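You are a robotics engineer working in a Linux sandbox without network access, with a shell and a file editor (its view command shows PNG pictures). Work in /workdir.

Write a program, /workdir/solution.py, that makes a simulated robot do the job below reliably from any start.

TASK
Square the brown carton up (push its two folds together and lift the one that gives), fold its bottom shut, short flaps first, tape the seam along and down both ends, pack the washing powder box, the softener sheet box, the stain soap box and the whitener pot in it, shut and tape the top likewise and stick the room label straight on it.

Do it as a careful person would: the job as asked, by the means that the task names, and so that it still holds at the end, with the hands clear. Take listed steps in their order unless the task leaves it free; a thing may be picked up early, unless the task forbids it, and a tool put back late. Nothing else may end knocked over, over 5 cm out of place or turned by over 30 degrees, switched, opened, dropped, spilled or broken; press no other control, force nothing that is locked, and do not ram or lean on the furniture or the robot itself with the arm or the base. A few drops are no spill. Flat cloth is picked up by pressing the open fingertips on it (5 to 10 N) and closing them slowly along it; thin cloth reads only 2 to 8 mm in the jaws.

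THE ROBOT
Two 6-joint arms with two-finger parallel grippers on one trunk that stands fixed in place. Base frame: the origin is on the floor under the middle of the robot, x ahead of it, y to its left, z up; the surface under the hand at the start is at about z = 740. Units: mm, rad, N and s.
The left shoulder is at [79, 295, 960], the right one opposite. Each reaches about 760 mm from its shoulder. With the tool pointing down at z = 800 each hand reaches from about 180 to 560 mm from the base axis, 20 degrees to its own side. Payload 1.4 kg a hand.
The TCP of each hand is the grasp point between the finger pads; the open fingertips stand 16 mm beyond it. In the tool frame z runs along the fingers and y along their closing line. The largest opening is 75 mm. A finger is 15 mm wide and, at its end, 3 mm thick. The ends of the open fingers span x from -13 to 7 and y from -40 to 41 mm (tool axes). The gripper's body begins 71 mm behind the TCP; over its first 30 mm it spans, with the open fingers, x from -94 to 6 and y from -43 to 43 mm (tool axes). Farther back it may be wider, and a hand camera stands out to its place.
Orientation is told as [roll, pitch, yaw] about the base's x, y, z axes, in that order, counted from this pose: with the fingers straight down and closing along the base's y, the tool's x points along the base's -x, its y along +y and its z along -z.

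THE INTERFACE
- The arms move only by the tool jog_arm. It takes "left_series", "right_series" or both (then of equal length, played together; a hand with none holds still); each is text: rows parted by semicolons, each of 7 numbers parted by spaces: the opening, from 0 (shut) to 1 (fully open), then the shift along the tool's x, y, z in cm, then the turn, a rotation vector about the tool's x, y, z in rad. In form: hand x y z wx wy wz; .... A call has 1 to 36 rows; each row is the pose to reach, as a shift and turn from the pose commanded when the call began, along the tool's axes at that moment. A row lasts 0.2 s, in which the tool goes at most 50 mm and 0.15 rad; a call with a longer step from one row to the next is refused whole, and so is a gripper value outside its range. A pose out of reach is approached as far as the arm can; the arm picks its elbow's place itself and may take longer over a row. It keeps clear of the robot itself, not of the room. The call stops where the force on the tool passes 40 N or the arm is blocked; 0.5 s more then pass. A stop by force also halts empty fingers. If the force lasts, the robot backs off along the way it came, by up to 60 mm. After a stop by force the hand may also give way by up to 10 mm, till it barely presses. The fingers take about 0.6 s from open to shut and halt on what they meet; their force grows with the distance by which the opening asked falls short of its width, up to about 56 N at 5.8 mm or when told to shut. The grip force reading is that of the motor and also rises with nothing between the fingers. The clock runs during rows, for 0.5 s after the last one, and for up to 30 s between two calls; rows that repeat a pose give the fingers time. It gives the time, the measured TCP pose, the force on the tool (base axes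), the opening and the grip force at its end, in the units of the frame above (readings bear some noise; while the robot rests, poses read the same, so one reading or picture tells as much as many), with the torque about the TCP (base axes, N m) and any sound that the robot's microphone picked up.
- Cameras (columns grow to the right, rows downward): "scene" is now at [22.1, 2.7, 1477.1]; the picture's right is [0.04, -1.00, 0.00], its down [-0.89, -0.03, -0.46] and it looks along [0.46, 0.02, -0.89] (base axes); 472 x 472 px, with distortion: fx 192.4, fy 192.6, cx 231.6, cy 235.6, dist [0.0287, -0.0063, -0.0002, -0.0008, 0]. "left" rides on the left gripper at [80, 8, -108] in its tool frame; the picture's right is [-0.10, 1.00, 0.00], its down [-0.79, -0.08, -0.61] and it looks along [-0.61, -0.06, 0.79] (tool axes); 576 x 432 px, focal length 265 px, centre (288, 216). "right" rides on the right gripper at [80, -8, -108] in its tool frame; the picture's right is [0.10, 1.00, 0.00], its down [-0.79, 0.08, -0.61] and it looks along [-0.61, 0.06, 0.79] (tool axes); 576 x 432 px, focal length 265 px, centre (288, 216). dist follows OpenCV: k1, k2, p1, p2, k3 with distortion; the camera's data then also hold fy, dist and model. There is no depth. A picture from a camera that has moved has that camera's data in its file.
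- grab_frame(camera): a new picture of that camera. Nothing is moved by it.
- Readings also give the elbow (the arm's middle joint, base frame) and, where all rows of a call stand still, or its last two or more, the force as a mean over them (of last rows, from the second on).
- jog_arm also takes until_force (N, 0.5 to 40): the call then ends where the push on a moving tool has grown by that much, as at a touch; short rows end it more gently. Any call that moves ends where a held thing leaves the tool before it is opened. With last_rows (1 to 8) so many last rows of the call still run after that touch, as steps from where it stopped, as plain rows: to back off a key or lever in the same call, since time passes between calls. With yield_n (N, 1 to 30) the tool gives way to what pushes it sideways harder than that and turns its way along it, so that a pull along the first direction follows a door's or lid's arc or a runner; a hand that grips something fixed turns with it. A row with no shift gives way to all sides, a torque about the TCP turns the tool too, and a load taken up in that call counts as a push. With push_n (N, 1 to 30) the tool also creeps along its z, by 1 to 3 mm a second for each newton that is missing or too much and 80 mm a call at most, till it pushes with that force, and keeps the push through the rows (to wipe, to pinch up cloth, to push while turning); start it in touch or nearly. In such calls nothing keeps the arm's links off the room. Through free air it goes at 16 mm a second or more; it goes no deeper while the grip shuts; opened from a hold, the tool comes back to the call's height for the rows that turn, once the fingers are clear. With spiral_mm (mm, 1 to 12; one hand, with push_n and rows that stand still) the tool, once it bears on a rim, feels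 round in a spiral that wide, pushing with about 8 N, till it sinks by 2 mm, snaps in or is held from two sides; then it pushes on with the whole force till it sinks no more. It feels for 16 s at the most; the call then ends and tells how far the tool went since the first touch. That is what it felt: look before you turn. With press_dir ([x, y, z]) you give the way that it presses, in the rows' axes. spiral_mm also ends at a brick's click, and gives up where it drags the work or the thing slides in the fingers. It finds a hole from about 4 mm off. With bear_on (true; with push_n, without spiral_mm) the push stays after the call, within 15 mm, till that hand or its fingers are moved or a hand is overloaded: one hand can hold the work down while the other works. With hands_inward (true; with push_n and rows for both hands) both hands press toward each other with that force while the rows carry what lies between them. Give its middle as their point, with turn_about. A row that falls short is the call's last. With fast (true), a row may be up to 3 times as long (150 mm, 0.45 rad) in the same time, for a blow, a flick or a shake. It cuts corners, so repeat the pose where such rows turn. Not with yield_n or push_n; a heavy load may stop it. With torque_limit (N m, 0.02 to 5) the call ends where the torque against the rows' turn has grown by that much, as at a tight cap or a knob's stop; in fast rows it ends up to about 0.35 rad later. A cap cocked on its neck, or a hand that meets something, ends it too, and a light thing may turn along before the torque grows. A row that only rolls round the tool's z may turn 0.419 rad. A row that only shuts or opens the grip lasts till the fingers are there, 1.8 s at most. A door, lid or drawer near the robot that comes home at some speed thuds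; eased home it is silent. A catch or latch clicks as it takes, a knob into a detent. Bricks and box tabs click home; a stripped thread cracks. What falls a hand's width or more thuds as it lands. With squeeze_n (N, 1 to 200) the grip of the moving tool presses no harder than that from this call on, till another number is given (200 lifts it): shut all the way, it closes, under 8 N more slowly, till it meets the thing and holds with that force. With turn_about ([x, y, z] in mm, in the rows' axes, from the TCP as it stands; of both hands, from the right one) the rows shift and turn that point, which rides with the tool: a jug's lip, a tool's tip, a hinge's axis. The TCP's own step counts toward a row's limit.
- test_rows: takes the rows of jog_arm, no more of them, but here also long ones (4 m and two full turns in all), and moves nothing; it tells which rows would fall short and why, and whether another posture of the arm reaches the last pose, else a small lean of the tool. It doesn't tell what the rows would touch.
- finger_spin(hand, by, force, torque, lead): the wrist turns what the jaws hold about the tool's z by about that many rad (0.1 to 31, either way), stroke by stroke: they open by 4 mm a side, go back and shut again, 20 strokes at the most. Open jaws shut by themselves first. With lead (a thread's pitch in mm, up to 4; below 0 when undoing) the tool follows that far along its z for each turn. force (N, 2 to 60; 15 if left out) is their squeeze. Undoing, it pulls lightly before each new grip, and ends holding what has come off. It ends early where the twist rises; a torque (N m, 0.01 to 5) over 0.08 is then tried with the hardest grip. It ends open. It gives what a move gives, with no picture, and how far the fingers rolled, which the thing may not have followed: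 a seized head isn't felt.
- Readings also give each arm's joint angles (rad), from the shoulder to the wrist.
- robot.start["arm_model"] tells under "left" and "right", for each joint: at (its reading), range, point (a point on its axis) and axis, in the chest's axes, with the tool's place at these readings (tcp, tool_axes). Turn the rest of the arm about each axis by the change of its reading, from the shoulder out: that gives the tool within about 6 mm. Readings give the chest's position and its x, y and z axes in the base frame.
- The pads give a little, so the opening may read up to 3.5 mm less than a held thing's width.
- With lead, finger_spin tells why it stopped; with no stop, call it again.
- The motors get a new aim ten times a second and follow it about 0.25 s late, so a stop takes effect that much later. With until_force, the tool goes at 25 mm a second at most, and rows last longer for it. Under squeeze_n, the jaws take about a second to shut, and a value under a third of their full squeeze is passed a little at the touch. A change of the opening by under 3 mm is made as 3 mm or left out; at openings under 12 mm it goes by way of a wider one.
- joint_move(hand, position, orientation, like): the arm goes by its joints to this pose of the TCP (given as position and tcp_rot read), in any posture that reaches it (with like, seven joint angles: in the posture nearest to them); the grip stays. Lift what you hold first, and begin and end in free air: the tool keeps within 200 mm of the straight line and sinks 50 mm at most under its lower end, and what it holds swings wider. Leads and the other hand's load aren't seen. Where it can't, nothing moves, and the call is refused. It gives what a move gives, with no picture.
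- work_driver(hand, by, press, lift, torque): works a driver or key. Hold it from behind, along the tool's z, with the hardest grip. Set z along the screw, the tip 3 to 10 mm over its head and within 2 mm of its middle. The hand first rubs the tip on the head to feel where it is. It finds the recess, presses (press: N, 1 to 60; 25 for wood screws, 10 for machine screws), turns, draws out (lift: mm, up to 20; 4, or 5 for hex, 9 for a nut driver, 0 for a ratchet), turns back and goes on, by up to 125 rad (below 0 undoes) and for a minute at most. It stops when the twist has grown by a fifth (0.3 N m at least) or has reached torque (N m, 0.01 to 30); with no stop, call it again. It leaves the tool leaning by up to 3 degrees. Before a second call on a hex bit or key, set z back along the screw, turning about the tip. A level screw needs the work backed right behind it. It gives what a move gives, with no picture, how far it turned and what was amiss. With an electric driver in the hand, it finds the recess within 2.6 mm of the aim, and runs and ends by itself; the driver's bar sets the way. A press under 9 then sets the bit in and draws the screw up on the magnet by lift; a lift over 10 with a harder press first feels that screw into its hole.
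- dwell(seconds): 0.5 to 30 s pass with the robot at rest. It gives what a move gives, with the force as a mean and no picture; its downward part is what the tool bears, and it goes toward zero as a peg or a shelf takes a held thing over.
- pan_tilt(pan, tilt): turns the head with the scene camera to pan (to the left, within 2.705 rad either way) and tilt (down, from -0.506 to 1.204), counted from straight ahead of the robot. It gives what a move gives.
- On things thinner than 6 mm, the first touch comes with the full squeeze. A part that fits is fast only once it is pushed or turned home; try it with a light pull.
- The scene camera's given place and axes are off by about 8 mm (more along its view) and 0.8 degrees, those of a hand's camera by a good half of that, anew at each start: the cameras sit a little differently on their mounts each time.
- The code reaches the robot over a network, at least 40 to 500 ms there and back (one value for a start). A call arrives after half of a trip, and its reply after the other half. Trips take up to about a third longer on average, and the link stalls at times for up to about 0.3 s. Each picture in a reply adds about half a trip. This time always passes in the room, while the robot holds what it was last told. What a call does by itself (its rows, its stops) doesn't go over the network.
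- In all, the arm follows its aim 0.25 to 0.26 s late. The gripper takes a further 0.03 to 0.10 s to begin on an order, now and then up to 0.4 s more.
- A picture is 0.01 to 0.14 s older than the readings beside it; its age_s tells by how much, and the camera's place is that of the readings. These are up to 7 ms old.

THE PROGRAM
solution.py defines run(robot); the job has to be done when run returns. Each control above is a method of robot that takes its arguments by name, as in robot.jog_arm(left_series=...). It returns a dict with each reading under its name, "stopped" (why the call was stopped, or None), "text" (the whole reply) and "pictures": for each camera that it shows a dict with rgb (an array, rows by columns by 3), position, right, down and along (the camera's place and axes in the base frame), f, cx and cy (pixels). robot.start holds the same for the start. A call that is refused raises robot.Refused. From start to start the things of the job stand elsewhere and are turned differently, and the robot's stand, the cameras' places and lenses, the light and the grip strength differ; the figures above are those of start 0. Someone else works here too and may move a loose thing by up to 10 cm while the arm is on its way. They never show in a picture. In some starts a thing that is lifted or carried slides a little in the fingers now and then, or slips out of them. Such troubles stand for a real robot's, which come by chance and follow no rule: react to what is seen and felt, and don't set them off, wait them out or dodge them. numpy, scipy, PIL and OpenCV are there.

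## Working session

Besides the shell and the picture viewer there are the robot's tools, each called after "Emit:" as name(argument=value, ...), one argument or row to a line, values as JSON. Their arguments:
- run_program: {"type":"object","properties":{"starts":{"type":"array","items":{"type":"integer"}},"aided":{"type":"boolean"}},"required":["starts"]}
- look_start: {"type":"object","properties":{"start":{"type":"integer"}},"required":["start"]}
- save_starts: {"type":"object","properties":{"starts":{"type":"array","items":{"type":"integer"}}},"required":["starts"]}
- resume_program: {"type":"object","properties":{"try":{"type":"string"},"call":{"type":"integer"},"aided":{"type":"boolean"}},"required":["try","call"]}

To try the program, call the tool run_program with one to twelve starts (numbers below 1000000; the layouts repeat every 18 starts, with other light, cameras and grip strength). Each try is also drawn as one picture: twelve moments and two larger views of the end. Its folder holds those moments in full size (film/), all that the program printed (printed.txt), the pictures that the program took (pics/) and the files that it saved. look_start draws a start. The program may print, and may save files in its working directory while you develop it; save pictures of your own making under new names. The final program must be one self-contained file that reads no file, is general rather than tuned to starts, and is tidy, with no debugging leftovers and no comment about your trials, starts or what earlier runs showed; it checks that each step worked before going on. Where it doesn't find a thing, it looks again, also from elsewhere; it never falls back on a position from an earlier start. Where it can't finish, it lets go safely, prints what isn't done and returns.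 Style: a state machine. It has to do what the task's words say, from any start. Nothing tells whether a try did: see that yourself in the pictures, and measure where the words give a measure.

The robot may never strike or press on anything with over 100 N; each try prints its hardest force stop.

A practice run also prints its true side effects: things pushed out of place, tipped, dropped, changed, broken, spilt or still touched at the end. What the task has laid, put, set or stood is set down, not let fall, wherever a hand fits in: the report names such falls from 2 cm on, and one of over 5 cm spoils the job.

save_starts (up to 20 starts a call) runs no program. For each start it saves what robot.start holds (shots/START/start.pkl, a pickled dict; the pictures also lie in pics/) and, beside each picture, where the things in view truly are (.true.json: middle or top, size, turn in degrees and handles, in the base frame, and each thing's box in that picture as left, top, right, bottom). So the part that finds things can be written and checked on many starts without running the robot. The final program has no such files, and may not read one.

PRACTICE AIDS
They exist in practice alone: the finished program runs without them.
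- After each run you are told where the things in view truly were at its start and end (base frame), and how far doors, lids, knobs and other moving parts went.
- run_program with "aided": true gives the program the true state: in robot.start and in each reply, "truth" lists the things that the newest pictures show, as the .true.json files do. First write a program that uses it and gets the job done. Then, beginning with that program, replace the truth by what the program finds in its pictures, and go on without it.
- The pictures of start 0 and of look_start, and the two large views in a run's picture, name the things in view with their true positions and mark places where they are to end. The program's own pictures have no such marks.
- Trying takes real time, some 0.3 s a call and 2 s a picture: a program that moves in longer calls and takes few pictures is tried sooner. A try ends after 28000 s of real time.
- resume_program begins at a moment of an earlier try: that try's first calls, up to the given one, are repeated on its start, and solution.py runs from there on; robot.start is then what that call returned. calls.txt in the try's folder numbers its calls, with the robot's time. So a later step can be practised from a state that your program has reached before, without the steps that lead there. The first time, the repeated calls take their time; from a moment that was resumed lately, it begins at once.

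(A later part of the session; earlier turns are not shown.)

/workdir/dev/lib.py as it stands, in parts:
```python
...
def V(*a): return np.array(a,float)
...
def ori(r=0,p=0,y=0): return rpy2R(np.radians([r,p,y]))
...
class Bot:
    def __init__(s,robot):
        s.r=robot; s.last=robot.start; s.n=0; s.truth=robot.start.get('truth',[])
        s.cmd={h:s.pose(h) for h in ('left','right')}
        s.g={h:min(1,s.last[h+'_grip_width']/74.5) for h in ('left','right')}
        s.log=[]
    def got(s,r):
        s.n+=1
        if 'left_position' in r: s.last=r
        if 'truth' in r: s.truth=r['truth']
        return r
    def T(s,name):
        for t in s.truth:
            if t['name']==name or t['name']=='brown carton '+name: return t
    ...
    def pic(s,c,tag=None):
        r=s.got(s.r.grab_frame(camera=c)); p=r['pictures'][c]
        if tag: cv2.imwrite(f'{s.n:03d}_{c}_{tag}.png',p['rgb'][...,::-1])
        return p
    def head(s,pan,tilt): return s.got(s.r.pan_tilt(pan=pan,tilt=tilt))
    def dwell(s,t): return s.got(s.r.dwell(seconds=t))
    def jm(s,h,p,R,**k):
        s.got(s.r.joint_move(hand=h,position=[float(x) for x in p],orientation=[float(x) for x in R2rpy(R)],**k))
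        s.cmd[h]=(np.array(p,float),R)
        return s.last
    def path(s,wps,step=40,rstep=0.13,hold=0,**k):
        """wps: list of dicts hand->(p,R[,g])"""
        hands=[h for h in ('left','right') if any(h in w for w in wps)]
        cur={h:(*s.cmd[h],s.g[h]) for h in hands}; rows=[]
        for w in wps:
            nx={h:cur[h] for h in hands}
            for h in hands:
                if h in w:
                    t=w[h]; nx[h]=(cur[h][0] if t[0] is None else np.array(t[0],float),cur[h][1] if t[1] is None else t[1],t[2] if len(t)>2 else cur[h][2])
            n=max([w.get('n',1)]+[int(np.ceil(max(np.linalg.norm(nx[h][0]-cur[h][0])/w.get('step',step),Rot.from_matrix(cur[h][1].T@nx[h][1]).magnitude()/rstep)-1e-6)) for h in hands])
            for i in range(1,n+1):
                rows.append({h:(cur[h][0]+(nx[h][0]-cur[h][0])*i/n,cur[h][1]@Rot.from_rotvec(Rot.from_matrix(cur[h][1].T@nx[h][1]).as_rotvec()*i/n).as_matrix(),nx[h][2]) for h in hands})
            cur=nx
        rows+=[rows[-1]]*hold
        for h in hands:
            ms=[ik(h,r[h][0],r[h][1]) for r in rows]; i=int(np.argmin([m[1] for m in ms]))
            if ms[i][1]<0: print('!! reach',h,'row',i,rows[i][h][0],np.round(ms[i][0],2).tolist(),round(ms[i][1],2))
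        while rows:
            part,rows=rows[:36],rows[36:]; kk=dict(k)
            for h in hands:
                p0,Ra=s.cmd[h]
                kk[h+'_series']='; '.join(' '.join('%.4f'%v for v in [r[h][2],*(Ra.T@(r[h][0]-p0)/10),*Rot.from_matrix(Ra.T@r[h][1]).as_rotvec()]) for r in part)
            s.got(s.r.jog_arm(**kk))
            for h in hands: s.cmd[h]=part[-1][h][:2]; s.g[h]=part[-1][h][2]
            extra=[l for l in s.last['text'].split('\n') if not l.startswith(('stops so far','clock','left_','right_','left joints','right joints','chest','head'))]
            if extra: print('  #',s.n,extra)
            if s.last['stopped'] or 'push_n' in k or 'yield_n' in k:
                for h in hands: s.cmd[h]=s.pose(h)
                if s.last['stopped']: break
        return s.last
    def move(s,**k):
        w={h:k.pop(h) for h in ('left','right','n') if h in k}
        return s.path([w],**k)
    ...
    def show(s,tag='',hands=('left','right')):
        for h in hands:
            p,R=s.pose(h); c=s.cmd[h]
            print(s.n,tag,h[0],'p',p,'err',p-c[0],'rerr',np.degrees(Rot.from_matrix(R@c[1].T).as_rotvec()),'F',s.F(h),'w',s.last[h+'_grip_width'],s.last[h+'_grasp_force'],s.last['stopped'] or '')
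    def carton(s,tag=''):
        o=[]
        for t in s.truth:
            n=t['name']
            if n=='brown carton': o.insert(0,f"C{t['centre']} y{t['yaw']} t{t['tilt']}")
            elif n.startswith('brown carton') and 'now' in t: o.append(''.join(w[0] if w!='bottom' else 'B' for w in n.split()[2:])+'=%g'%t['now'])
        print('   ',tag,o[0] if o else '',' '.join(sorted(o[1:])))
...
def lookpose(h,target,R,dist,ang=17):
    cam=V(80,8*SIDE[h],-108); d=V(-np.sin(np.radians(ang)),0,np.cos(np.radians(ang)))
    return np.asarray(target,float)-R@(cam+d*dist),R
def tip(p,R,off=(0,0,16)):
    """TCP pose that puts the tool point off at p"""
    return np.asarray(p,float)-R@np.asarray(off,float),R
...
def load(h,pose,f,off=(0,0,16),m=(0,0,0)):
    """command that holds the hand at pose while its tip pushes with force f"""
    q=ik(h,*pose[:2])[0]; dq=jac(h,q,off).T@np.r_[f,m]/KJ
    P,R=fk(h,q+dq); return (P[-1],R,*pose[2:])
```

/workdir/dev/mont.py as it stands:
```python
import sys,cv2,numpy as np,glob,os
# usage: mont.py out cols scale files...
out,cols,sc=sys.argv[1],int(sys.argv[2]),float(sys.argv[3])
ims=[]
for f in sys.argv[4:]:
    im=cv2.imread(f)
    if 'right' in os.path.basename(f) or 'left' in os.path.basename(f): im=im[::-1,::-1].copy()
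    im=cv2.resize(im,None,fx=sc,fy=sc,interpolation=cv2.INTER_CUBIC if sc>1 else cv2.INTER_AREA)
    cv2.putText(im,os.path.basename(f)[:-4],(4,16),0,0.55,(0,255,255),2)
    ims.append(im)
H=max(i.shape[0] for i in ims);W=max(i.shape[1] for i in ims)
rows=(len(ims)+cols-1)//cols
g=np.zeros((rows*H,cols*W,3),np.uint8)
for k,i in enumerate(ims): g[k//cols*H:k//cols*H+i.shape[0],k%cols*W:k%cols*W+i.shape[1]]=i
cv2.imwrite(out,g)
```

View /workdir/tmp/a.png

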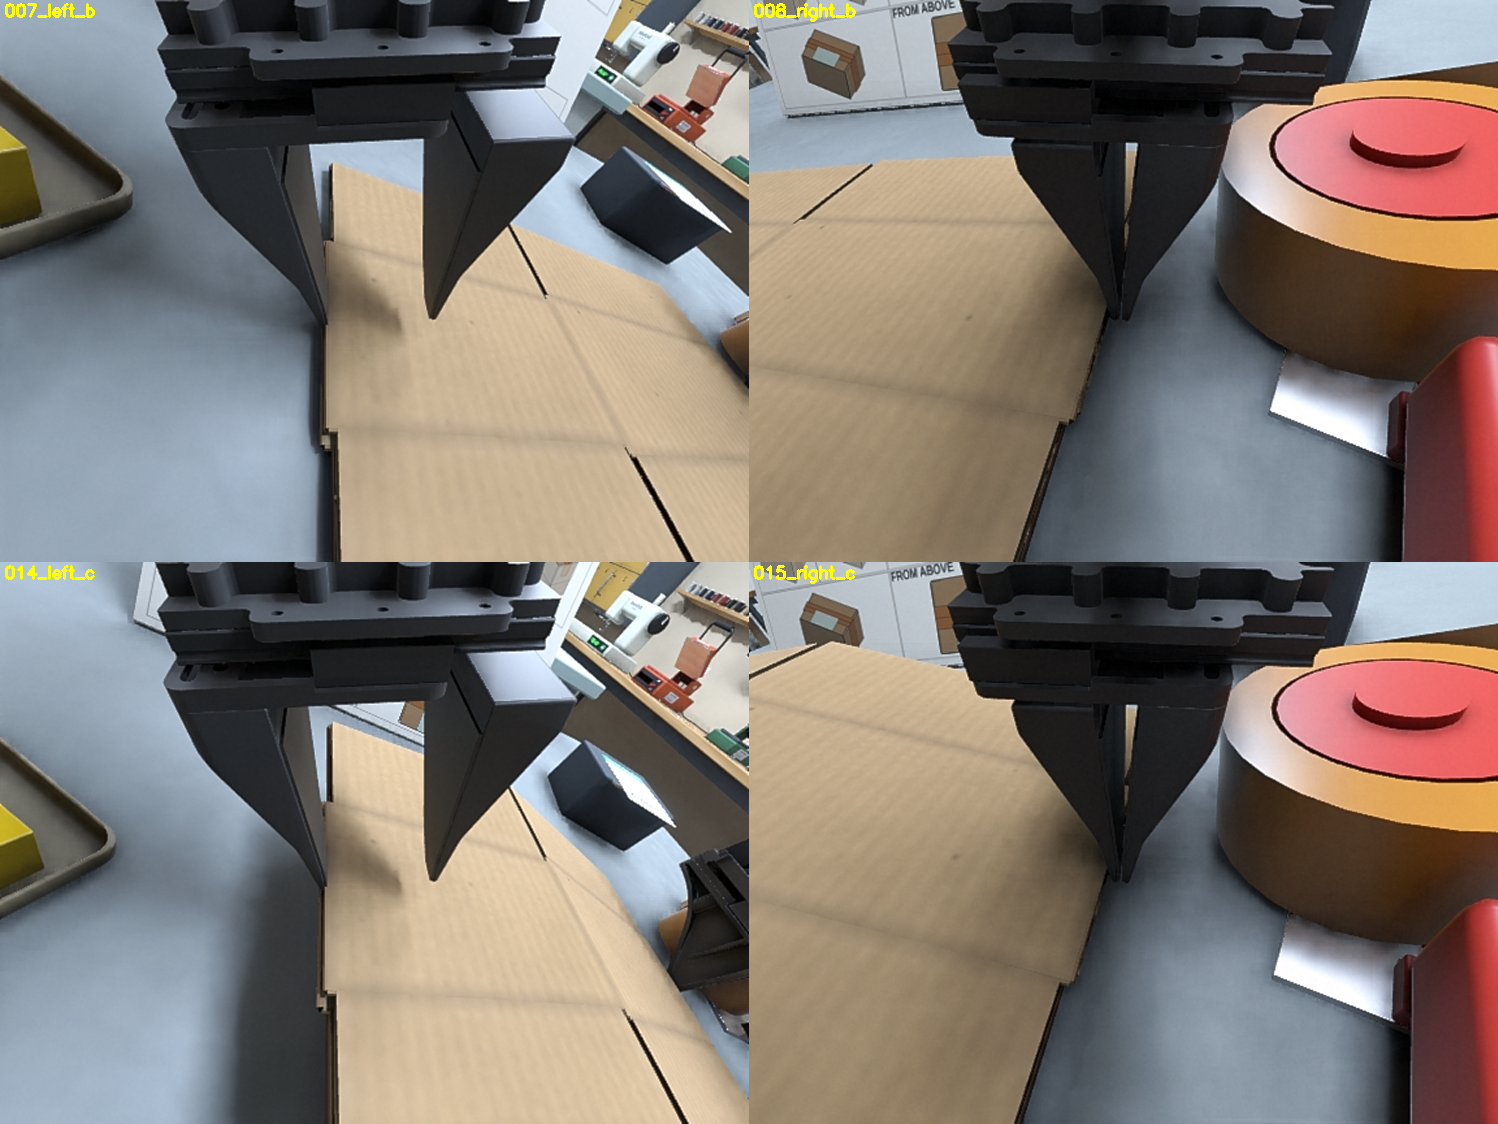

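```bash
cd /workdir; python3 - <<'EOF'
s=open('dev/lib.py').read()
s=s.replace("def __init__(s,robot):","def __init__(s,robot,res=None):")
s=s.replace("        s.log=[]\n","""        s.log={}
        if res:
            import glob
            s.log=pickle.load(open(glob.glob(f'/workdir/runs/{res[0]:03d}*/state.pkl')[0],'rb')); s.n=res[1]
            s.cmd,s.g,s.last=s.log[s.n]
        import atexit
    def keep(s):
        s.log[s.n]=(dict(s.cmd),dict(s.g),{k:v for k,v in s.last.items() if k!='pictures'}); pickle.dump(s.log,open('state.pkl','wb'))
""")
s=s.replace("        s.n+=1\n","        s.n+=1\n")
s=s.replace("r=s.got(s.r.grab_frame(camera=c)); p","r=s.got(s.r.grab_frame(camera=c)); s.keep(); p")
s=s.replace("        s.cmd[h]=(np.array(p,float),R)\n        return","        s.cmd[h]=(np.array(p,float),R); s.keep()\n        return")
s=s.replace("""                if s.last['stopped']: break
""","""            s.keep()
            if s.last['stopped']: break
""")
open('dev/lib.py','w').write(s)
EOF
cat > solution.py <<'EOF'
import sys; sys.path.insert(0,'/workdir/dev')
from lib import *
def run(robot):
    b=Bot(robot); b.n=13
    x=308
    RL=ori(-25,0,0); RR=ori(10,0,0)
    offL=(0,20,16); gL=0.53
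    f,z=22,60
    b.cmd['left']=load('left',tip([x,88-z*z/440,739+z],RL,offL),[0,-f,f*z/370+1],offL); b.cmd['right']=load('right',tip([x,-284,740],RR),[0,f,-5]); b.g=dict(left=gL,right=0.02)
    def L(a,r=216): return [x,-141+r*np.cos(np.radians(a)),738+r*np.sin(np.radians(a))]
    for a,f in ((20,10),(25,5),(35,3),(45,3)):
        b.move(left=load('left',tip(L(a),ori(-25-a*.3),offL),[0,-f,-f*a/90],offL),right=load('right',tip([x,-288,740],ori(10+a*.4)),[0,f,-3]),n=3,hold=1); b.show(str(a)); b.carton()
    for a in (35,25,15,5):
        b.move(left=tip(L(a),ori(-25-a*.3),offL),n=3,hold=1); b.show(str(a),['left']); b.carton()
    b.move(left=tip([x,130,800],RL,offL),right=tip([x,-320,900],RR),hold=3); b.carton()
    b.pic('scene','a'); b.carton()
    b.dwell(5); b.carton()
EOF
```

```text
(no output)
```

Emit:
resume_program(
  try="007_start0",
  call=13,
  aided=true,
)

```text
start 0: the program ran to its end; ended at 36 s after 11 calls; force stops 0; side effects: none; picture: runs/008_start0/film.png
truly, at the start (base frame, mm): brown carton middle [308.0, -19.0, 742.0], turned -90.0 degrees; washing powder box middle [401.0, 391.0, 760.0], turned 145.0 degrees; brown carton inside top [266.0, -19.0, 818.0], turned -90.0 degrees; softener sheet box middle [352.0, 321.0, 757.0], turned 145.0 degrees; stain soap box middle [335.0, 222.0, 757.0], turned 145.0 degrees; whitener pot middle [264.0, 271.0, 764.0], turned 145.0 degrees; room label middle [550.0, -365.0, 815.0], turned -108.0 degrees; brown carton left bottom flap middle [226.0, 17.0, 748.0], turned to 0.0 degrees (shut 90.0, open 0.0); brown carton left wall middle [308.0, 16.0, 748.0], turned to 2.0 degrees (shut 90.0, open 0.0); brown carton front bottom flap middle [222.0, -18.0, 742.0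], turned to 0.0 degrees (shut 90.0, open 0.0); brown carton left top flap middle [391.0, 16.0, 748.0], turned to 0.0 degrees (shut 90.0, open 0.0); brown carton front top flap middle [395.0, -19.0, 742.0], turned to 0.0 degrees (shut 90.0, open 0.0); brown carton back bottom flap middle [221.0, -168.0, 751.0], turned to 0.0 degrees (shut 90.0, open 0.0); brown carton back wall middle [307.0, -169.0, 751.0], turned to 178.0 degrees (shut 90.0, open 0.0); goods tray middle [350.0, 319.0, 746.0], turned 145.0 degrees; brown carton back top flap middle [394.0, -169.0, 751.0], turned to 0.0 degrees (shut 90.0, open 0.0)
truly, at the end (base frame, mm): brown carton middle [305.0, -29.0, 742.0], turned -90.0 degrees; washing powder box middle [401.0, 391.0, 760.0], turned 145.0 degrees; brown carton inside top [263.0, -29.0, 818.0], turned -90.0 degrees; softener sheet box middle [352.0, 321.0, 757.0], turned 145.0 degrees; stain soap box middle [335.0, 222.0, 757.0], turned 145.0 degrees; whitener pot middle [264.0, 271.0, 764.0], turned 145.0 degrees; room label middle [550.0, -365.0, 815.0], turned -108.0 degrees; brown carton left wall middle [305.0, 7.0, 758.0], turned to 9.8 degrees (shut 90.0, open 0.0); brown carton left top flap middle [387.0, 7.0, 758.0], turned to 0.0 degrees (shut 90.0, open 0.0); brown carton left bottom flap middle [222.0, 7.0, 758.0], turned to 0.0 degrees (shut 90.0, open 0.0); red tape gun middle [301.0, -394.0, 769.0], turned -20.0 degrees; brown carton front top flap middle [391.0, -29.0, 742.0], turned to 0.0 degrees (shut 90.0, open 0.0); brown carton front bottom flap middle [218.0, -30.0, 742.0], turned to 0.0 degrees (shut 90.0, open 0.0); brown carton right wall middle [305.0, -214.0, 755.0], turned to 9.8 degrees (shut 90.0, open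 0.0); brown carton back wall middle [305.0, -177.0, 771.0], turned to 170.2 degrees (shut 90.0, open 0.0); brown carton right top flap middle [388.0, -213.0, 755.0], turned to 0.5 degrees (shut 90.0, open 0.0)
truly, parts that move: brown carton left bottom flap turns from 90 (shut) to 0 (open) degrees: 0 at the start, 0 to 0 on the way, 0 at the end; brown carton left wall turns from 90 (shut) to 0 (open) degrees: 2 at the start, 2 to 35.8 on the way, 9.8 at the end; brown carton front bottom flap turns from 90 (shut) to 0 (open) degrees: 0 at the start, 0 to 0 on the way, 0 at the end; brown carton left top flap turns from 90 (shut) to 0 (open) degrees: 0 at the start, 0 to 0 on the way, 0 at the end; brown carton front top flap turns from 90 (shut) to 0 (open) degrees: 0 at the start, 0 to 0 on the way, 0 at the end; brown carton back bottom flap turns from 90 (shut) to 0 (open) degrees: 0 at the start, 0 to 0 on the way, -0 at the end; brown carton back wall turns from 90 (shut) to 0 (open) degrees: 178 at the start, 144.2 to 178 on the way, 170.2 at the end; brown carton back top flap turns from 90 (shut) to 0 (open) degrees: 0 at the start, 0 to 0 on the way, 0 at the end
14 20 l p [310.2  56.2 831.8] err [ -3.8  35.2 -22.2] rerr [10.   1.7  1.5] F [0.8 7.3 0.5] w 40.6 3.1 
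14 20 r p [ 308.8 -296.2  757.2] err [  9.7 -36.1  -4. ] rerr [-10.4  -2.2  -0.3] F [-4.7 -6.7  6.1] w 1.7 0.1 
     C[309.0, -35.0, 773.0] y-90.0 t16 bBf=-0 btf=0 bw=161.9 fBf=0 ftf=0 lBf=-0 ltf=0 lw=18.1
15 25 l p [308.9  55.9 838.2] err [ -1.9  24.6 -23. ] rerr [6.9 0.9 0.9] F [ 2.7  4.  -3.5] w 40.3 2.5 
15 25 r p [ 309.5 -297.5  757.4] err [  6.2 -19.2   1.6] rerr [-5.4 -1.3 -0.8] F [-3.8 -2.5  7.5] w 1.7 0.0 
     C[308.0, -36.0, 777.0] y-90.0 t17 bBf=-0 btf=0 bw=161.7 fBf=0 ftf=0 lBf=-0 ltf=0 lw=18.2
16 35 l p [300.7  49.5 861.2] err [ -8.3  28.5 -28.6] rerr [7.7 2.1 1.1] F [-1.4  6.5 -4.3] w 40.3 2.3 
16 35 r p [ 310.2 -299.8  757.4] err [  5.1 -12.9   4. ] rerr [-4.6 -0.9 -0.6] F [-5.4  0.4  8.2] w 1.3 0.1 
     C[302.0, -40.0, 794.0] y-88.0 t21 bBf=-0 btf=0 bw=162 fBf=0 ftf=0 lBf=-0 ltf=0 lw=18
17 45 l p [302.7  27.2 891.5] err [ -5.6  27.9 -25.9] rerr [7.4 2.1 1.3] F [-0.8  7.9 -2.1] w 40.3 2.5 
17 45 r p [ 311.1 -302.2  757.3] err [  6.  -13.7   4.5] rerr [-4.6 -0.7 -1. ] F [-4.  -1.6 10.2] w 1.0 0.1 
     C[303.0, -53.0, 802.0] y-89.0 t33 bBf=-0 btf=0 bw=144.2 fBf=-0 ftf=0 lBf=-0 ltf=0 lw=35.8
18 35 l p [306.8  35.2 885.9] err [-1.2  6.3 -0.6] rerr [2.9 0.9 0.9] F [2.  0.6 3. ] w 40.3 0.3 
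     C[306.0, -49.0, 801.0] y-89.0 t31 bBf=-0 btf=0 bw=147.1 fBf=-0 ftf=0 lBf=0 ltf=0 lw=32.9
19 25 l p [306.3  47.9 859.8] err [-1.7  1.4  6.3] rerr [1.  1.  0.5] F [0.2 0.8 2.6] w 40.3 0.8 
     C[305.0, -43.0, 787.0] y-89.0 t24 bBf=-0 btf=0 bw=153.4 fBf=-0 ftf=0 lBf=0 ltf=0 lw=26.5
20 15 l p [305.1  59.8 824.6] err [-2.9  1.7  6.9] rerr [0.6 0.7 0.4] F [-0.8  0.8  3.8] w 40.3 0.3 
     C[304.0, -36.0, 770.0] y-89.0 t15 bBf=-0 btf=0 bw=162.6 fBf=-0 ftf=0 lBf=0 ltf=0 lw=17.4
21 5 l p [305.4  65.4 785.2] err [-2.6  2.   5.1] rerr [0.3 1.  0.3] F [0.2 0.7 3.2] w 40.3 0.4 
     C[305.0, -32.0, 751.0] y-89.0 t5 bBf=-0 btf=0 bw=172.7 fBf=-0 ftf=0 lBf=0 ltf=0 lw=7.3
     C[305.0, -29.0, 742.0] y-90.0 t0 btf=0 bw=170.2 fBf=0 ftf=0 lBf=0 ltf=0 lw=9.8
     C[305.0, -29.0, 742.0] y-90.0 t0 btf=0 bw=170.2 fBf=0 ftf=0 lBf=0 ltf=0 lw=9.8
     C[305.0, -29.0, 742.0] y-90.0 t0 btf=0 bw=170.2 fBf=0 ftf=0 lBf=0 ltf=0 lw=9.8
```

```bash
cd /workdir/runs/008*; ls; cat calls.txt | tail -15; head -8 printed.txt
```

```text
023_scene_a.png
calls.txt
film
film.png
pics
printed.txt
solution.py
state.pkl
10 13.0 s jog_arm
11 14.2 s jog_arm
12 15.5 s jog_arm
13 16.7 s jog_arm
14 18.1 s jog_arm
15 19.6 s jog_arm
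16 21.0 s jog_arm
17 22.5 s jog_arm
18 23.9 s jog_arm
19 25.5 s jog_arm
20 26.9 s jog_arm
21 28.3 s jog_arm
22 30.5 s jog_arm
23 30.6 s grab_frame
24 36.3 s dwell
14 20 l p [310.2  56.2 831.8] err [ -3.8  35.2 -22.2] rerr [10.   1.7  1.5] F [0.8 7.3 0.5] w 40.6 3.1 
14 20 r p [ 308.8 -296.2  757.2] err [  9.7 -36.1  -4. ] rerr [-10.4  -2.2  -0.3] F [-4.7 -6.7  6.1] w 1.7 0.1 
     C[309.0, -35.0, 773.0] y-90.0 t16 bBf=-0 btf=0 bw=161.9 fBf=0 ftf=0 lBf=-0 ltf=0 lw=18.1
15 25 l p [308.9  55.9 838.2] err [ -1.9  24.6 -23. ] rerr [6.9 0.9 0.9] F [ 2.7  4.  -3.5] w 40.3 2.5 
15 25 r p [ 309.5 -297.5  757.4] err [  6.2 -19.2   1.6] rerr [-5.4 -1.3 -0.8] F [-3.8 -2.5  7.5] w 1.7 0.0 
     C[308.0, -36.0, 777.0] y-90.0 t17 bBf=-0 btf=0 bw=161.7 fBf=0 ftf=0 lBf=-0 ltf=0 lw=18.2
16 35 l p [300.7  49.5 861.2] err [ -8.3  28.5 -28.6] rerr [7.7 2.1 1.1] F [-1.4  6.5 -4.3] w 40.3 2.3 
16 35 r p [ 310.2 -299.8  757.4] err [  5.1 -12.9   4. ] rerr [-4.6 -0.9 -0.6] F [-5.4  0.4  8.2] w 1.3 0.1 
```

```bash
cd /workdir
cat > solution.py <<'EOF'
import sys; sys.path.insert(0,'/workdir/dev')
from lib import *
def run(robot):
    b=Bot(robot); D=[]
    def pic(c):
        p=b.pic(c); D.append((c,p,b.truth,{k:v for k,v in b.last.items() if k!='pictures'}))
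    b.move(left=([250,520,1020],ori(0,0,20)),right=([200,-560,1050],ori(0,0,-30)))
    b.head(0,1.1); pic('scene')
    c=V(*b.T('inside')['top']); c[2]=745; c[0]+=42; c[1]-=75
    for h,s in (('right',-1),('left',1)):
        for R,d in ((ori(0,-10,-s*20),330),(ori(-s*25,0,0),300),(ori(0,-45,-s*40),330)):
            b.move(**{h:lookpose(h,c+V(-30,s*60,0),R,d)},hold=3); pic(h)
        b.move(**{h:([250,s*520,1020],ori(0,0,s*20))})
    pickle.dump(D,open('data.pkl','wb'))
EOF
```

```text
(no output)
```

Emit:
run_program(
  starts=[2,6,8,16],
  aided=true,
)

```text
start 2: the program ran to its end; ended at 25 s after 17 calls; force stops 0; side effects: none; picture: runs/009_start2/film.png
truly, at the start (base frame, mm): brown carton middle [336.0, -58.0, 742.0], turned -65.0 degrees; washing powder box middle [423.0, 281.0, 760.0], turned 121.0 degrees; brown carton inside top [298.0, -75.0, 818.0], turned -65.0 degrees; softener sheet box middle [350.0, 237.0, 757.0], turned 121.0 degrees; stain soap box middle [294.0, 154.0, 757.0], turned 121.0 degrees; whitener pot middle [250.0, 227.0, 764.0], turned 121.0 degrees; room label middle [631.0, -426.0, 815.0], turned -95.0 degrees; brown carton front bottom flap middle [258.0, -94.0, 742.0], turned to 0.0 degrees (shut 90.0, open 0.0); brown carton left bottom flap middle [247.0, -60.0, 748.0], turned to 0.0 degrees (shut 90.0, open 0.0); brown carton back bottom flap middle [321.0, -230.0, 751.0], turned to 0.0 degrees (shut 90.0, open 0.0); brown carton left wall middle [321.0, -26.0, 748.0], turned to 2.0 degrees (shut 90.0, open 0.0); brown carton back wall middle [399.0, -194.0, 751.0], turned to 178.0 degrees (shut 90.0, open 0.0); brown carton front top flap middle [414.0, -22.0, 742.0], turned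 to 0.0 degrees (shut 90.0, open 0.0); brown carton left top flap middle [396.0, 9.0, 748.0], turned to 0.0 degrees (shut 90.0, open 0.0); brown carton back top flap middle [477.0, -158.0, 751.0], turned to 0.0 degrees (shut 90.0, open 0.0); goods tray middle [347.0, 236.0, 746.0], turned 121.0 degrees
truly, at the end (base frame, mm): washing powder box middle [423.0, 281.0, 760.0], turned 121.0 degrees; brown carton inside top [298.0, -75.0, 818.0], turned -65.0 degrees; softener sheet box middle [350.0, 237.0, 757.0], turned 121.0 degrees; stain soap box middle [294.0, 154.0, 757.0], turned 121.0 degrees; whitener pot middle [250.0, 227.0, 764.0], turned 121.0 degrees; room label middle [631.0, -426.0, 815.0], turned -95.0 degrees; red tape gun middle [370.0, -471.0, 769.0], turned 15.0 degrees; goods tray middle [347.0, 236.0, 746.0], turned 121.0 degrees; brown carton back bottom flap middle [321.0, -230.0, 751.0], turned to 0.0 degrees (shut 90.0, open 0.0); brown carton back wall middle [399.0, -194.0, 751.0], turned to 178.0 degrees (shut 90.0, open 0.0); brown carton left wall middle [321.0, -26.0, 748.0], turned to 2.0 degrees (shut 90.0, open 0.0); brown carton left bottom flap middle [247.0, -60.0, 748.0], turned to 0.0 degrees (shut 90.0, open 0.0); brown carton left top flap middle [396.0, 9.0, 748.0], turned to 0.0 degrees (shut 90.0, open 0.0); brown carton back top flap middle [477.0, -158.0, 751.0], turned to 0.0 degrees (shut 90.0, open 0.0); brown carton front bottom flap middle [258.0, -94.0, 742.0], turned to 0.0 degrees (shut 90.0, open 0.0); brown carton front top flap middle [414.0, -22.0, 742.0], turned to 0.0 degrees (shut 90.0, open 0.0)
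truly, parts that move: brown carton front bottom flap turns from 90 (shut) to 0 (open) degrees: 0 at the start, 0 to 0 on the way, 0 at the end; brown carton left bottom flap turns from 90 (shut) to 0 (open) degrees: 0 at the start, 0 to 0 on the way, 0 at the end; brown carton back bottom flap turns from 90 (shut) to 0 (open) degrees: 0 at the start, 0 to 0 on the way, 0 at the end; brown carton left wall turns from 90 (shut) to 0 (open) degrees: 2 at the start, 2 to 2 on the way, 2 at the end; brown carton back wall turns from 90 (shut) to 0 (open) degrees: 178 at the start, 178 to 178 on the way, 178 at the end; brown carton front top flap turns from 90 (shut) to 0 (open) degrees: 0 at the start, 0 to 0 on the way, 0 at the end; brown carton left top flap turns from 90 (shut) to 0 (open) degrees: 0 at the start, 0 to 0 on the way, 0 at the end; brown carton back top flap turns from 90 (shut) to 0 (open) degrees: 0 at the start, 0 to 0 on the way, 0 at the end
!! reach right row 11 [ 200. -560. 1050.] [-1.01, 0.28, 1.22, 1.64, 1.57, -0.48] -0.1
  # 1 ['right hand out of reach, approached as far as the arm can: row 11 (row 11: joint 4 at its end (1 is at the shoulder); short by 30.0 mm and 0.035 rad)']
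!! reach right row 0 [ 206.5 -522.3 1038.5] [-0.92, 0.14, 1.44, 1.55, 1.56, -0.49] -0.01
  # 8 ["right hand out of reach, approached as far as the arm can: row 4 (row 4: the arm would meet the robot's body; short by 12.0 mm and 0.087 rad)"]
  # 10 ['right hand out of reach, approached as far as the arm can: row 8 (row 8: joint 4 at its end (1 is at the shoulder); short by 11.0 mm and 0.052 rad)']
  # 17 ["left hand out of reach, approached as far as the arm can: row 7 (row 7: the arm would meet the robot's body; short by 30.0 mm and 0.07 rad)"]

start 6: the program ran to its end; ended at 28 s after 17 calls; force stops 0; side effects: none; picture: runs/009_start6/film.png
truly, at the start (base frame, mm): brown carton middle [427.0, 5.0, 742.0], turned -79.0 degrees; washing powder box middle [561.0, 439.0, 760.0], turned 159.0 degrees; brown carton inside top [386.0, -3.0, 818.0], turned -79.0 degrees; softener sheet box middle [530.0, 360.0, 757.0], turned 159.0 degrees; stain soap box middle [537.0, 259.0, 757.0], turned 159.0 degrees; whitener pot middle [457.0, 290.0, 764.0], turned 159.0 degrees; room label middle [658.0, -393.0, 815.0], turned -113.0 degrees; brown carton back bottom flap middle [373.0, -159.0, 751.0], turned to 0.0 degrees (shut 90.0, open 0.0); brown carton front bottom flap middle [343.0, -12.0, 742.0], turned to 0.0 degrees (shut 90.0, open 0.0); brown carton left bottom flap middle [340.0, 23.0, 748.0], turned to 0.0 degrees (shut 90.0, open 0.0); brown carton back wall middle [457.0, -142.0, 751.0], turned to 178.0 degrees (shut 90.0, open 0.0); brown carton left wall middle [420.0, 40.0, 748.0], turned to 2.0 degrees (shut 90.0, open 0.0); brown carton back top flap middle [542.0, -124.0, 751.0], turned to 0.0 degrees (shut 90.0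, open 0.0); brown carton front top flap middle [512.0, 23.0, 742.0], turned to 0.0 degrees (shut 90.0, open 0.0); brown carton left top flap middle [501.0, 56.0, 748.0], turned to 0.0 degrees (shut 90.0, open 0.0); red tape gun middle [399.0, -333.0, 769.0], turned 8.0 degrees
truly, at the end (base frame, mm): brown carton middle [427.0, 5.0, 742.0], turned -79.0 degrees; washing powder box middle [561.0, 439.0, 760.0], turned 159.0 degrees; brown carton inside top [386.0, -3.0, 818.0], turned -79.0 degrees; softener sheet box middle [530.0, 360.0, 757.0], turned 159.0 degrees; stain soap box middle [537.0, 259.0, 757.0], turned 159.0 degrees; whitener pot middle [457.0, 290.0, 764.0], turned 159.0 degrees; room label middle [658.0, -393.0, 815.0], turned -113.0 degrees; brown carton left bottom flap middle [340.0, 23.0, 748.0], turned to 0.0 degrees (shut 90.0, open 0.0); brown carton left wall middle [420.0, 40.0, 748.0], turned to 2.0 degrees (shut 90.0, open 0.0); brown carton front bottom flap middle [343.0, -12.0, 742.0], turned to 0.0 degrees (shut 90.0, open 0.0); red tape gun middle [399.0, -333.0, 769.0], turned 8.0 degrees; brown carton left top flap middle [501.0, 56.0, 748.0], turned to 0.0 degrees (shut 90.0, open 0.0); brown carton front top flap middle [512.0, 23.0, 742.0], turned to 0.0 degrees (shut 90.0, open 0.0); goods tray middle [529.0, 357.0, 746.0], turned 159.0 degrees; brown carton right bottom flap middle [383.0, -192.0, 744.0], turned to -0.0 degrees (shut 90.0, open 0.0); brown carton back bottom flap middle [373.0, -159.0, 751.0], turned to 0.0 degrees (shut 90.0, open 0.0)
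truly, parts that move: brown carton back bottom flap turns from 90 (shut) to 0 (open) degrees: 0 at the start, 0 to 0 on the way, 0 at the end; brown carton front bottom flap turns from 90 (shut) to 0 (open) degrees: 0 at the start, 0 to 0 on the way, 0 at the end; brown carton left bottom flap turns from 90 (shut) to 0 (open) degrees: 0 at the start, 0 to 0 on the way, 0 at the end; brown carton back wall turns from 90 (shut) to 0 (open) degrees: 178 at the start, 178 to 178 on the way, 178 at the end; brown carton left wall turns from 90 (shut) to 0 (open) degrees: 2 at the start, 2 to 2 on the way, 2 at the end; brown carton back top flap turns from 90 (shut) to 0 (open) degrees: 0 at the start, 0 to 0 on the way, 0 at the end; brown carton front top flap turns from 90 (shut) to 0 (open) degrees: 0 at the start, 0 to 0 on the way, 0 at the end; brown carton left top flap turns from 90 (shut) to 0 (open) degrees: 0 at the start, 0 to 0 on the way, 0 at the end
!! reach right row 12 [ 200. -560. 1050.] [-1.01, 0.28, 1.22, 1.64, 1.57, -0.48] -0.1
  # 1 ['right hand out of reach, approached as far as the arm can: row 11 (row 11: joint 4 at its end (1 is at the shoulder); short by 8.0 mm and 0.0 rad)']
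!! reach right row 0 [ 212.2 -525.7 1041.4] [-0.91, 0.17, 1.39, 1.57, 1.56, -0.46] -0.03
  # 17 ["left hand out of reach, approached as far as the arm can: row 3 (row 3: the arm would meet the robot's body; short by 8.0 mm and 0.017 rad)"]

start 8: the program ran to its end; ended at 22 s after 17 calls; force stops 0; side effects: none; picture: runs/009_start8/film.png
truly, at the start (base frame, mm): brown carton middle [295.0, 4.0, 742.0], turned -113.0 degrees; washing powder box middle [421.0, 340.0, 760.0], turned 116.0 degrees; brown carton inside top [256.0, 20.0, 818.0], turned -113.0 degrees; softener sheet box middle [344.0, 303.0, 757.0], turned 116.0 degrees; stain soap box middle [281.0, 224.0, 757.0], turned 116.0 degrees; whitener pot middle [244.0, 301.0, 764.0], turned 116.0 degrees; room label middle [549.0, -405.0, 815.0], turned -91.0 degrees; goods tray middle [341.0, 301.0, 746.0], turned 116.0 degrees; brown carton back wall middle [236.0, -134.0, 751.0], turned to 178.0 degrees (shut 90.0, open 0.0); brown carton left wall middle [309.0, 36.0, 748.0], turned to 2.0 degrees (shut 90.0, open 0.0); brown carton front bottom flap middle [216.0, 37.0, 742.0], turned to 0.0 degrees (shut 90.0, open 0.0); brown carton left bottom flap middle [233.0, 68.0, 748.0], turned to 0.0 degrees (shut 90.0, open 0.0); brown carton back bottom flap middle [157.0, -100.0, 751.0], turned to 0.0 degrees (shut 90.0, open 0.0); brown carton front top flap middle [375.0, -30.0, 742.0], turned to 0.0 degrees (shut 90.0, open 0.0); brown carton left top flap middle [385.0, 4.0, 748.0], turned to 0.0 degrees (shut 90.0, open 0.0); brown carton back top flap middle [316.0, -168.0, 751.0], turned to 0.0 degrees (shut 90.0, open 0.0)
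truly, at the end (base frame, mm): washing powder box middle [421.0, 340.0, 760.0], turned 116.0 degrees; brown carton inside top [256.0, 20.0, 818.0], turned -113.0 degrees; softener sheet box middle [344.0, 303.0, 757.0], turned 116.0 degrees; stain soap box middle [281.0, 224.0, 757.0], turned 116.0 degrees; whitener pot middle [244.0, 301.0, 764.0], turned 116.0 degrees; room label middle [549.0, -405.0, 815.0], turned -91.0 degrees; brown carton back bottom flap middle [157.0, -100.0, 751.0], turned to 0.0 degrees (shut 90.0, open 0.0); brown carton back wall middle [236.0, -134.0, 751.0], turned to 178.0 degrees (shut 90.0, open 0.0); brown carton left bottom flap middle [233.0, 68.0, 748.0], turned to 0.0 degrees (shut 90.0, open 0.0); brown carton front bottom flap middle [216.0, 37.0, 742.0], turned to 0.0 degrees (shut 90.0, open 0.0); brown carton back top flap middle [316.0, -168.0, 751.0], turned to 0.0 degrees (shut 90.0, open 0.0); brown carton left wall middle [309.0, 36.0, 748.0], turned to 2.0 degrees (shut 90.0, open 0.0); brown carton front top flap middle [375.0, -30.0, 742.0], turned to 0.0 degrees (shut 90.0, open 0.0); goods tray middle [341.0, 301.0, 746.0], turned 116.0 degrees; brown carton left top flap middle [385.0, 4.0, 748.0], turned to 0.0 degrees (shut 90.0, open 0.0); red tape gun middle [325.0, -407.0, 769.0], turned 2.0 degrees
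truly, parts that move: brown carton back wall turns from 90 (shut) to 0 (open) degrees: 178 at the start, 178 to 178 on the way, 178 at the end; brown carton left wall turns from 90 (shut) to 0 (open) degrees: 2 at the start, 2 to 2 on the way, 2 at the end; brown carton front bottom flap turns from 90 (shut) to 0 (open) degrees: 0 at the start, 0 to 0 on the way, 0 at the end; brown carton left bottom flap turns from 90 (shut) to 0 (open) degrees: 0 at the start, 0 to 0 on the way, 0 at the end; brown carton back bottom flap turns from 90 (shut) to 0 (open) degrees: 0 at the start, 0 to 0 on the way, 0 at the end; brown carton front top flap turns from 90 (shut) to 0 (open) degrees: 0 at the start, 0 to 0 on the way, 0 at the end; brown carton left top flap turns from 90 (shut) to 0 (open) degrees: 0 at the start, 0 to 0 on the way, 0 at the end; brown carton back top flap turns from 90 (shut) to 0 (open) degrees: 0 at the start, 0 to 0 on the way, 0 at the end
!! reach right row 12 [ 200. -560. 1050.] [-1.01, 0.28, 1.22, 1.64, 1.57, -0.48] -0.1
  # 1 ['right hand out of reach, approached as far as the arm can: row 12 (row 12: joint 4 at its end (1 is at the shoulder); short by 30.0 mm and 0.035 rad)']
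!! reach right row 0 [ 201.3 -523.8 1041.4] [-0.94, 0.14, 1.43, 1.56, 1.56, -0.49] -0.03
  # 8 ["right hand out of reach, approached as far as the arm can: row 5 (row 5: the arm would meet the robot's body; short by 6.0 mm and 0.052 rad)"]
  # 10 ["right hand out of reach, approached as far as the arm can: row 1 (row 1: the arm would meet the robot's body; short by 34.0 mm and 0.122 rad)"]
  # 15 ["left hand out of reach, approached as far as the arm can: row 8 (row 8: the arm would meet the robot's body; short by 4.0 mm and 0.035 rad)"]
  # 17 ["left hand out of reach, approached as far as the arm can: row 2 (row 2: the arm would meet the robot's body; short by 16.0 mm and 0.035 rad)"]

start 16: the program ran to its end; ended at 27 s after 17 calls; force stops 0; side effects: none; picture: runs/009_start16/film.png
truly, at the start (base frame, mm): brown carton middle [456.0, -47.0, 742.0], turned -105.0 degrees; washing powder box middle [554.0, 195.0, 760.0], turned 40.0 degrees; brown carton inside top [415.0, -36.0, 818.0], turned -105.0 degrees; softener sheet box middle [499.0, 261.0, 757.0], turned 40.0 degrees; stain soap box middle [408.0, 303.0, 757.0], turned 40.0 degrees; whitener pot middle [474.0, 358.0, 764.0], turned 40.0 degrees; room label middle [721.0, -442.0, 815.0], turned -113.0 degrees; brown carton back bottom flap middle [333.0, -169.0, 751.0], turned to 0.0 degrees (shut 90.0, open 0.0); brown carton front bottom flap middle [373.0, -25.0, 742.0], turned to 0.0 degrees (shut 90.0, open 0.0); brown carton left bottom flap middle [385.0, 8.0, 748.0], turned to 0.0 degrees (shut 90.0, open 0.0); brown carton back wall middle [417.0, -192.0, 751.0], turned to 178.0 degrees (shut 90.0, open 0.0); brown carton left wall middle [465.0, -13.0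, 748.0], turned to 2.0 degrees (shut 90.0, open 0.0); brown carton back top flap middle [500.0, -214.0, 751.0], turned to 0.0 degrees (shut 90.0, open 0.0); brown carton front top flap middle [539.0, -70.0, 742.0], turned to 0.0 degrees (shut 90.0, open 0.0); brown carton left top flap middle [545.0, -35.0, 748.0], turned to 0.0 degrees (shut 90.0, open 0.0); goods tray middle [497.0, 263.0, 746.0], turned 40.0 degrees
truly, at the end (base frame, mm): brown carton middle [456.0, -47.0, 742.0], turned -105.0 degrees; washing powder box middle [554.0, 195.0, 760.0], turned 40.0 degrees; brown carton inside top [415.0, -36.0, 818.0], turned -105.0 degrees; softener sheet box middle [499.0, 261.0, 757.0], turned 40.0 degrees; stain soap box middle [408.0, 303.0, 757.0], turned 40.0 degrees; whitener pot middle [474.0, 358.0, 764.0], turned 40.0 degrees; room label middle [721.0, -442.0, 815.0], turned -113.0 degrees; brown carton right bottom flap middle [328.0, -204.0, 744.0], turned to -0.0 degrees (shut 90.0, open 0.0); red tape gun middle [474.0, -422.0, 769.0], turned 11.0 degrees; brown carton right wall middle [408.0, -226.0, 744.0], turned to 2.0 degrees (shut 90.0, open 0.0); brown carton back bottom flap middle [333.0, -169.0, 751.0], turned to 0.0 degrees (shut 90.0, open 0.0); brown carton back wall middle [417.0, -192.0, 751.0], turned to 178.0 degrees (shut 90.0, open 0.0); brown carton back top flap middle [500.0, -214.0, 751.0], turned to 0.0 degrees (shut 90.0, open 0.0); goods tray middle [497.0, 263.0, 746.0], turned 40.0 degrees
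truly, parts that move: brown carton back bottom flap turns from 90 (shut) to 0 (open) degrees: 0 at the start, 0 to 0 on the way, 0 at the end; brown carton front bottom flap turns from 90 (shut) to 0 (open) degrees: 0 at the start, 0 to 0 on the way, 0 at the end; brown carton left bottom flap turns from 90 (shut) to 0 (open) degrees: 0 at the start, 0 to 0 on the way, 0 at the end; brown carton back wall turns from 90 (shut) to 0 (open) degrees: 178 at the start, 178 to 178 on the way, 178 at the end; brown carton left wall turns from 90 (shut) to 0 (open) degrees: 2 at the start, 2 to 2 on the way, 2 at the end; brown carton back top flap turns from 90 (shut) to 0 (open) degrees: 0 at the start, 0 to 0 on the way, 0 at the end; brown carton front top flap turns from 90 (shut) to 0 (open) degrees: 0 at the start, 0 to 0 on the way, 0 at the end; brown carton left top flap turns from 90 (shut) to 0 (open) degrees: 0 at the start, 0 to 0 on the way, 0 at the end
!! reach right row 11 [ 200. -560. 1050.] [-1.01, 0.28, 1.22, 1.64, 1.57, -0.48] -0.1
  # 1 ['right hand out of reach, approached as far as the arm can: row 9 (row 9: joint 4 at its end (1 is at the shoulder); short by 10.0 mm and 0.017 rad)']
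!! reach right row 0 [ 215.9 -525.6 1040.6] [-0.9, 0.17, 1.39, 1.57, 1.56, -0.46] -0.03
```

```bash
cd /workdir/runs; ls
```

```text
002_start1
003_start6
004_start0
005_start0
006_start0
007_start0
008_start0
009_start16
009_start2
009_start6
009_start8
```

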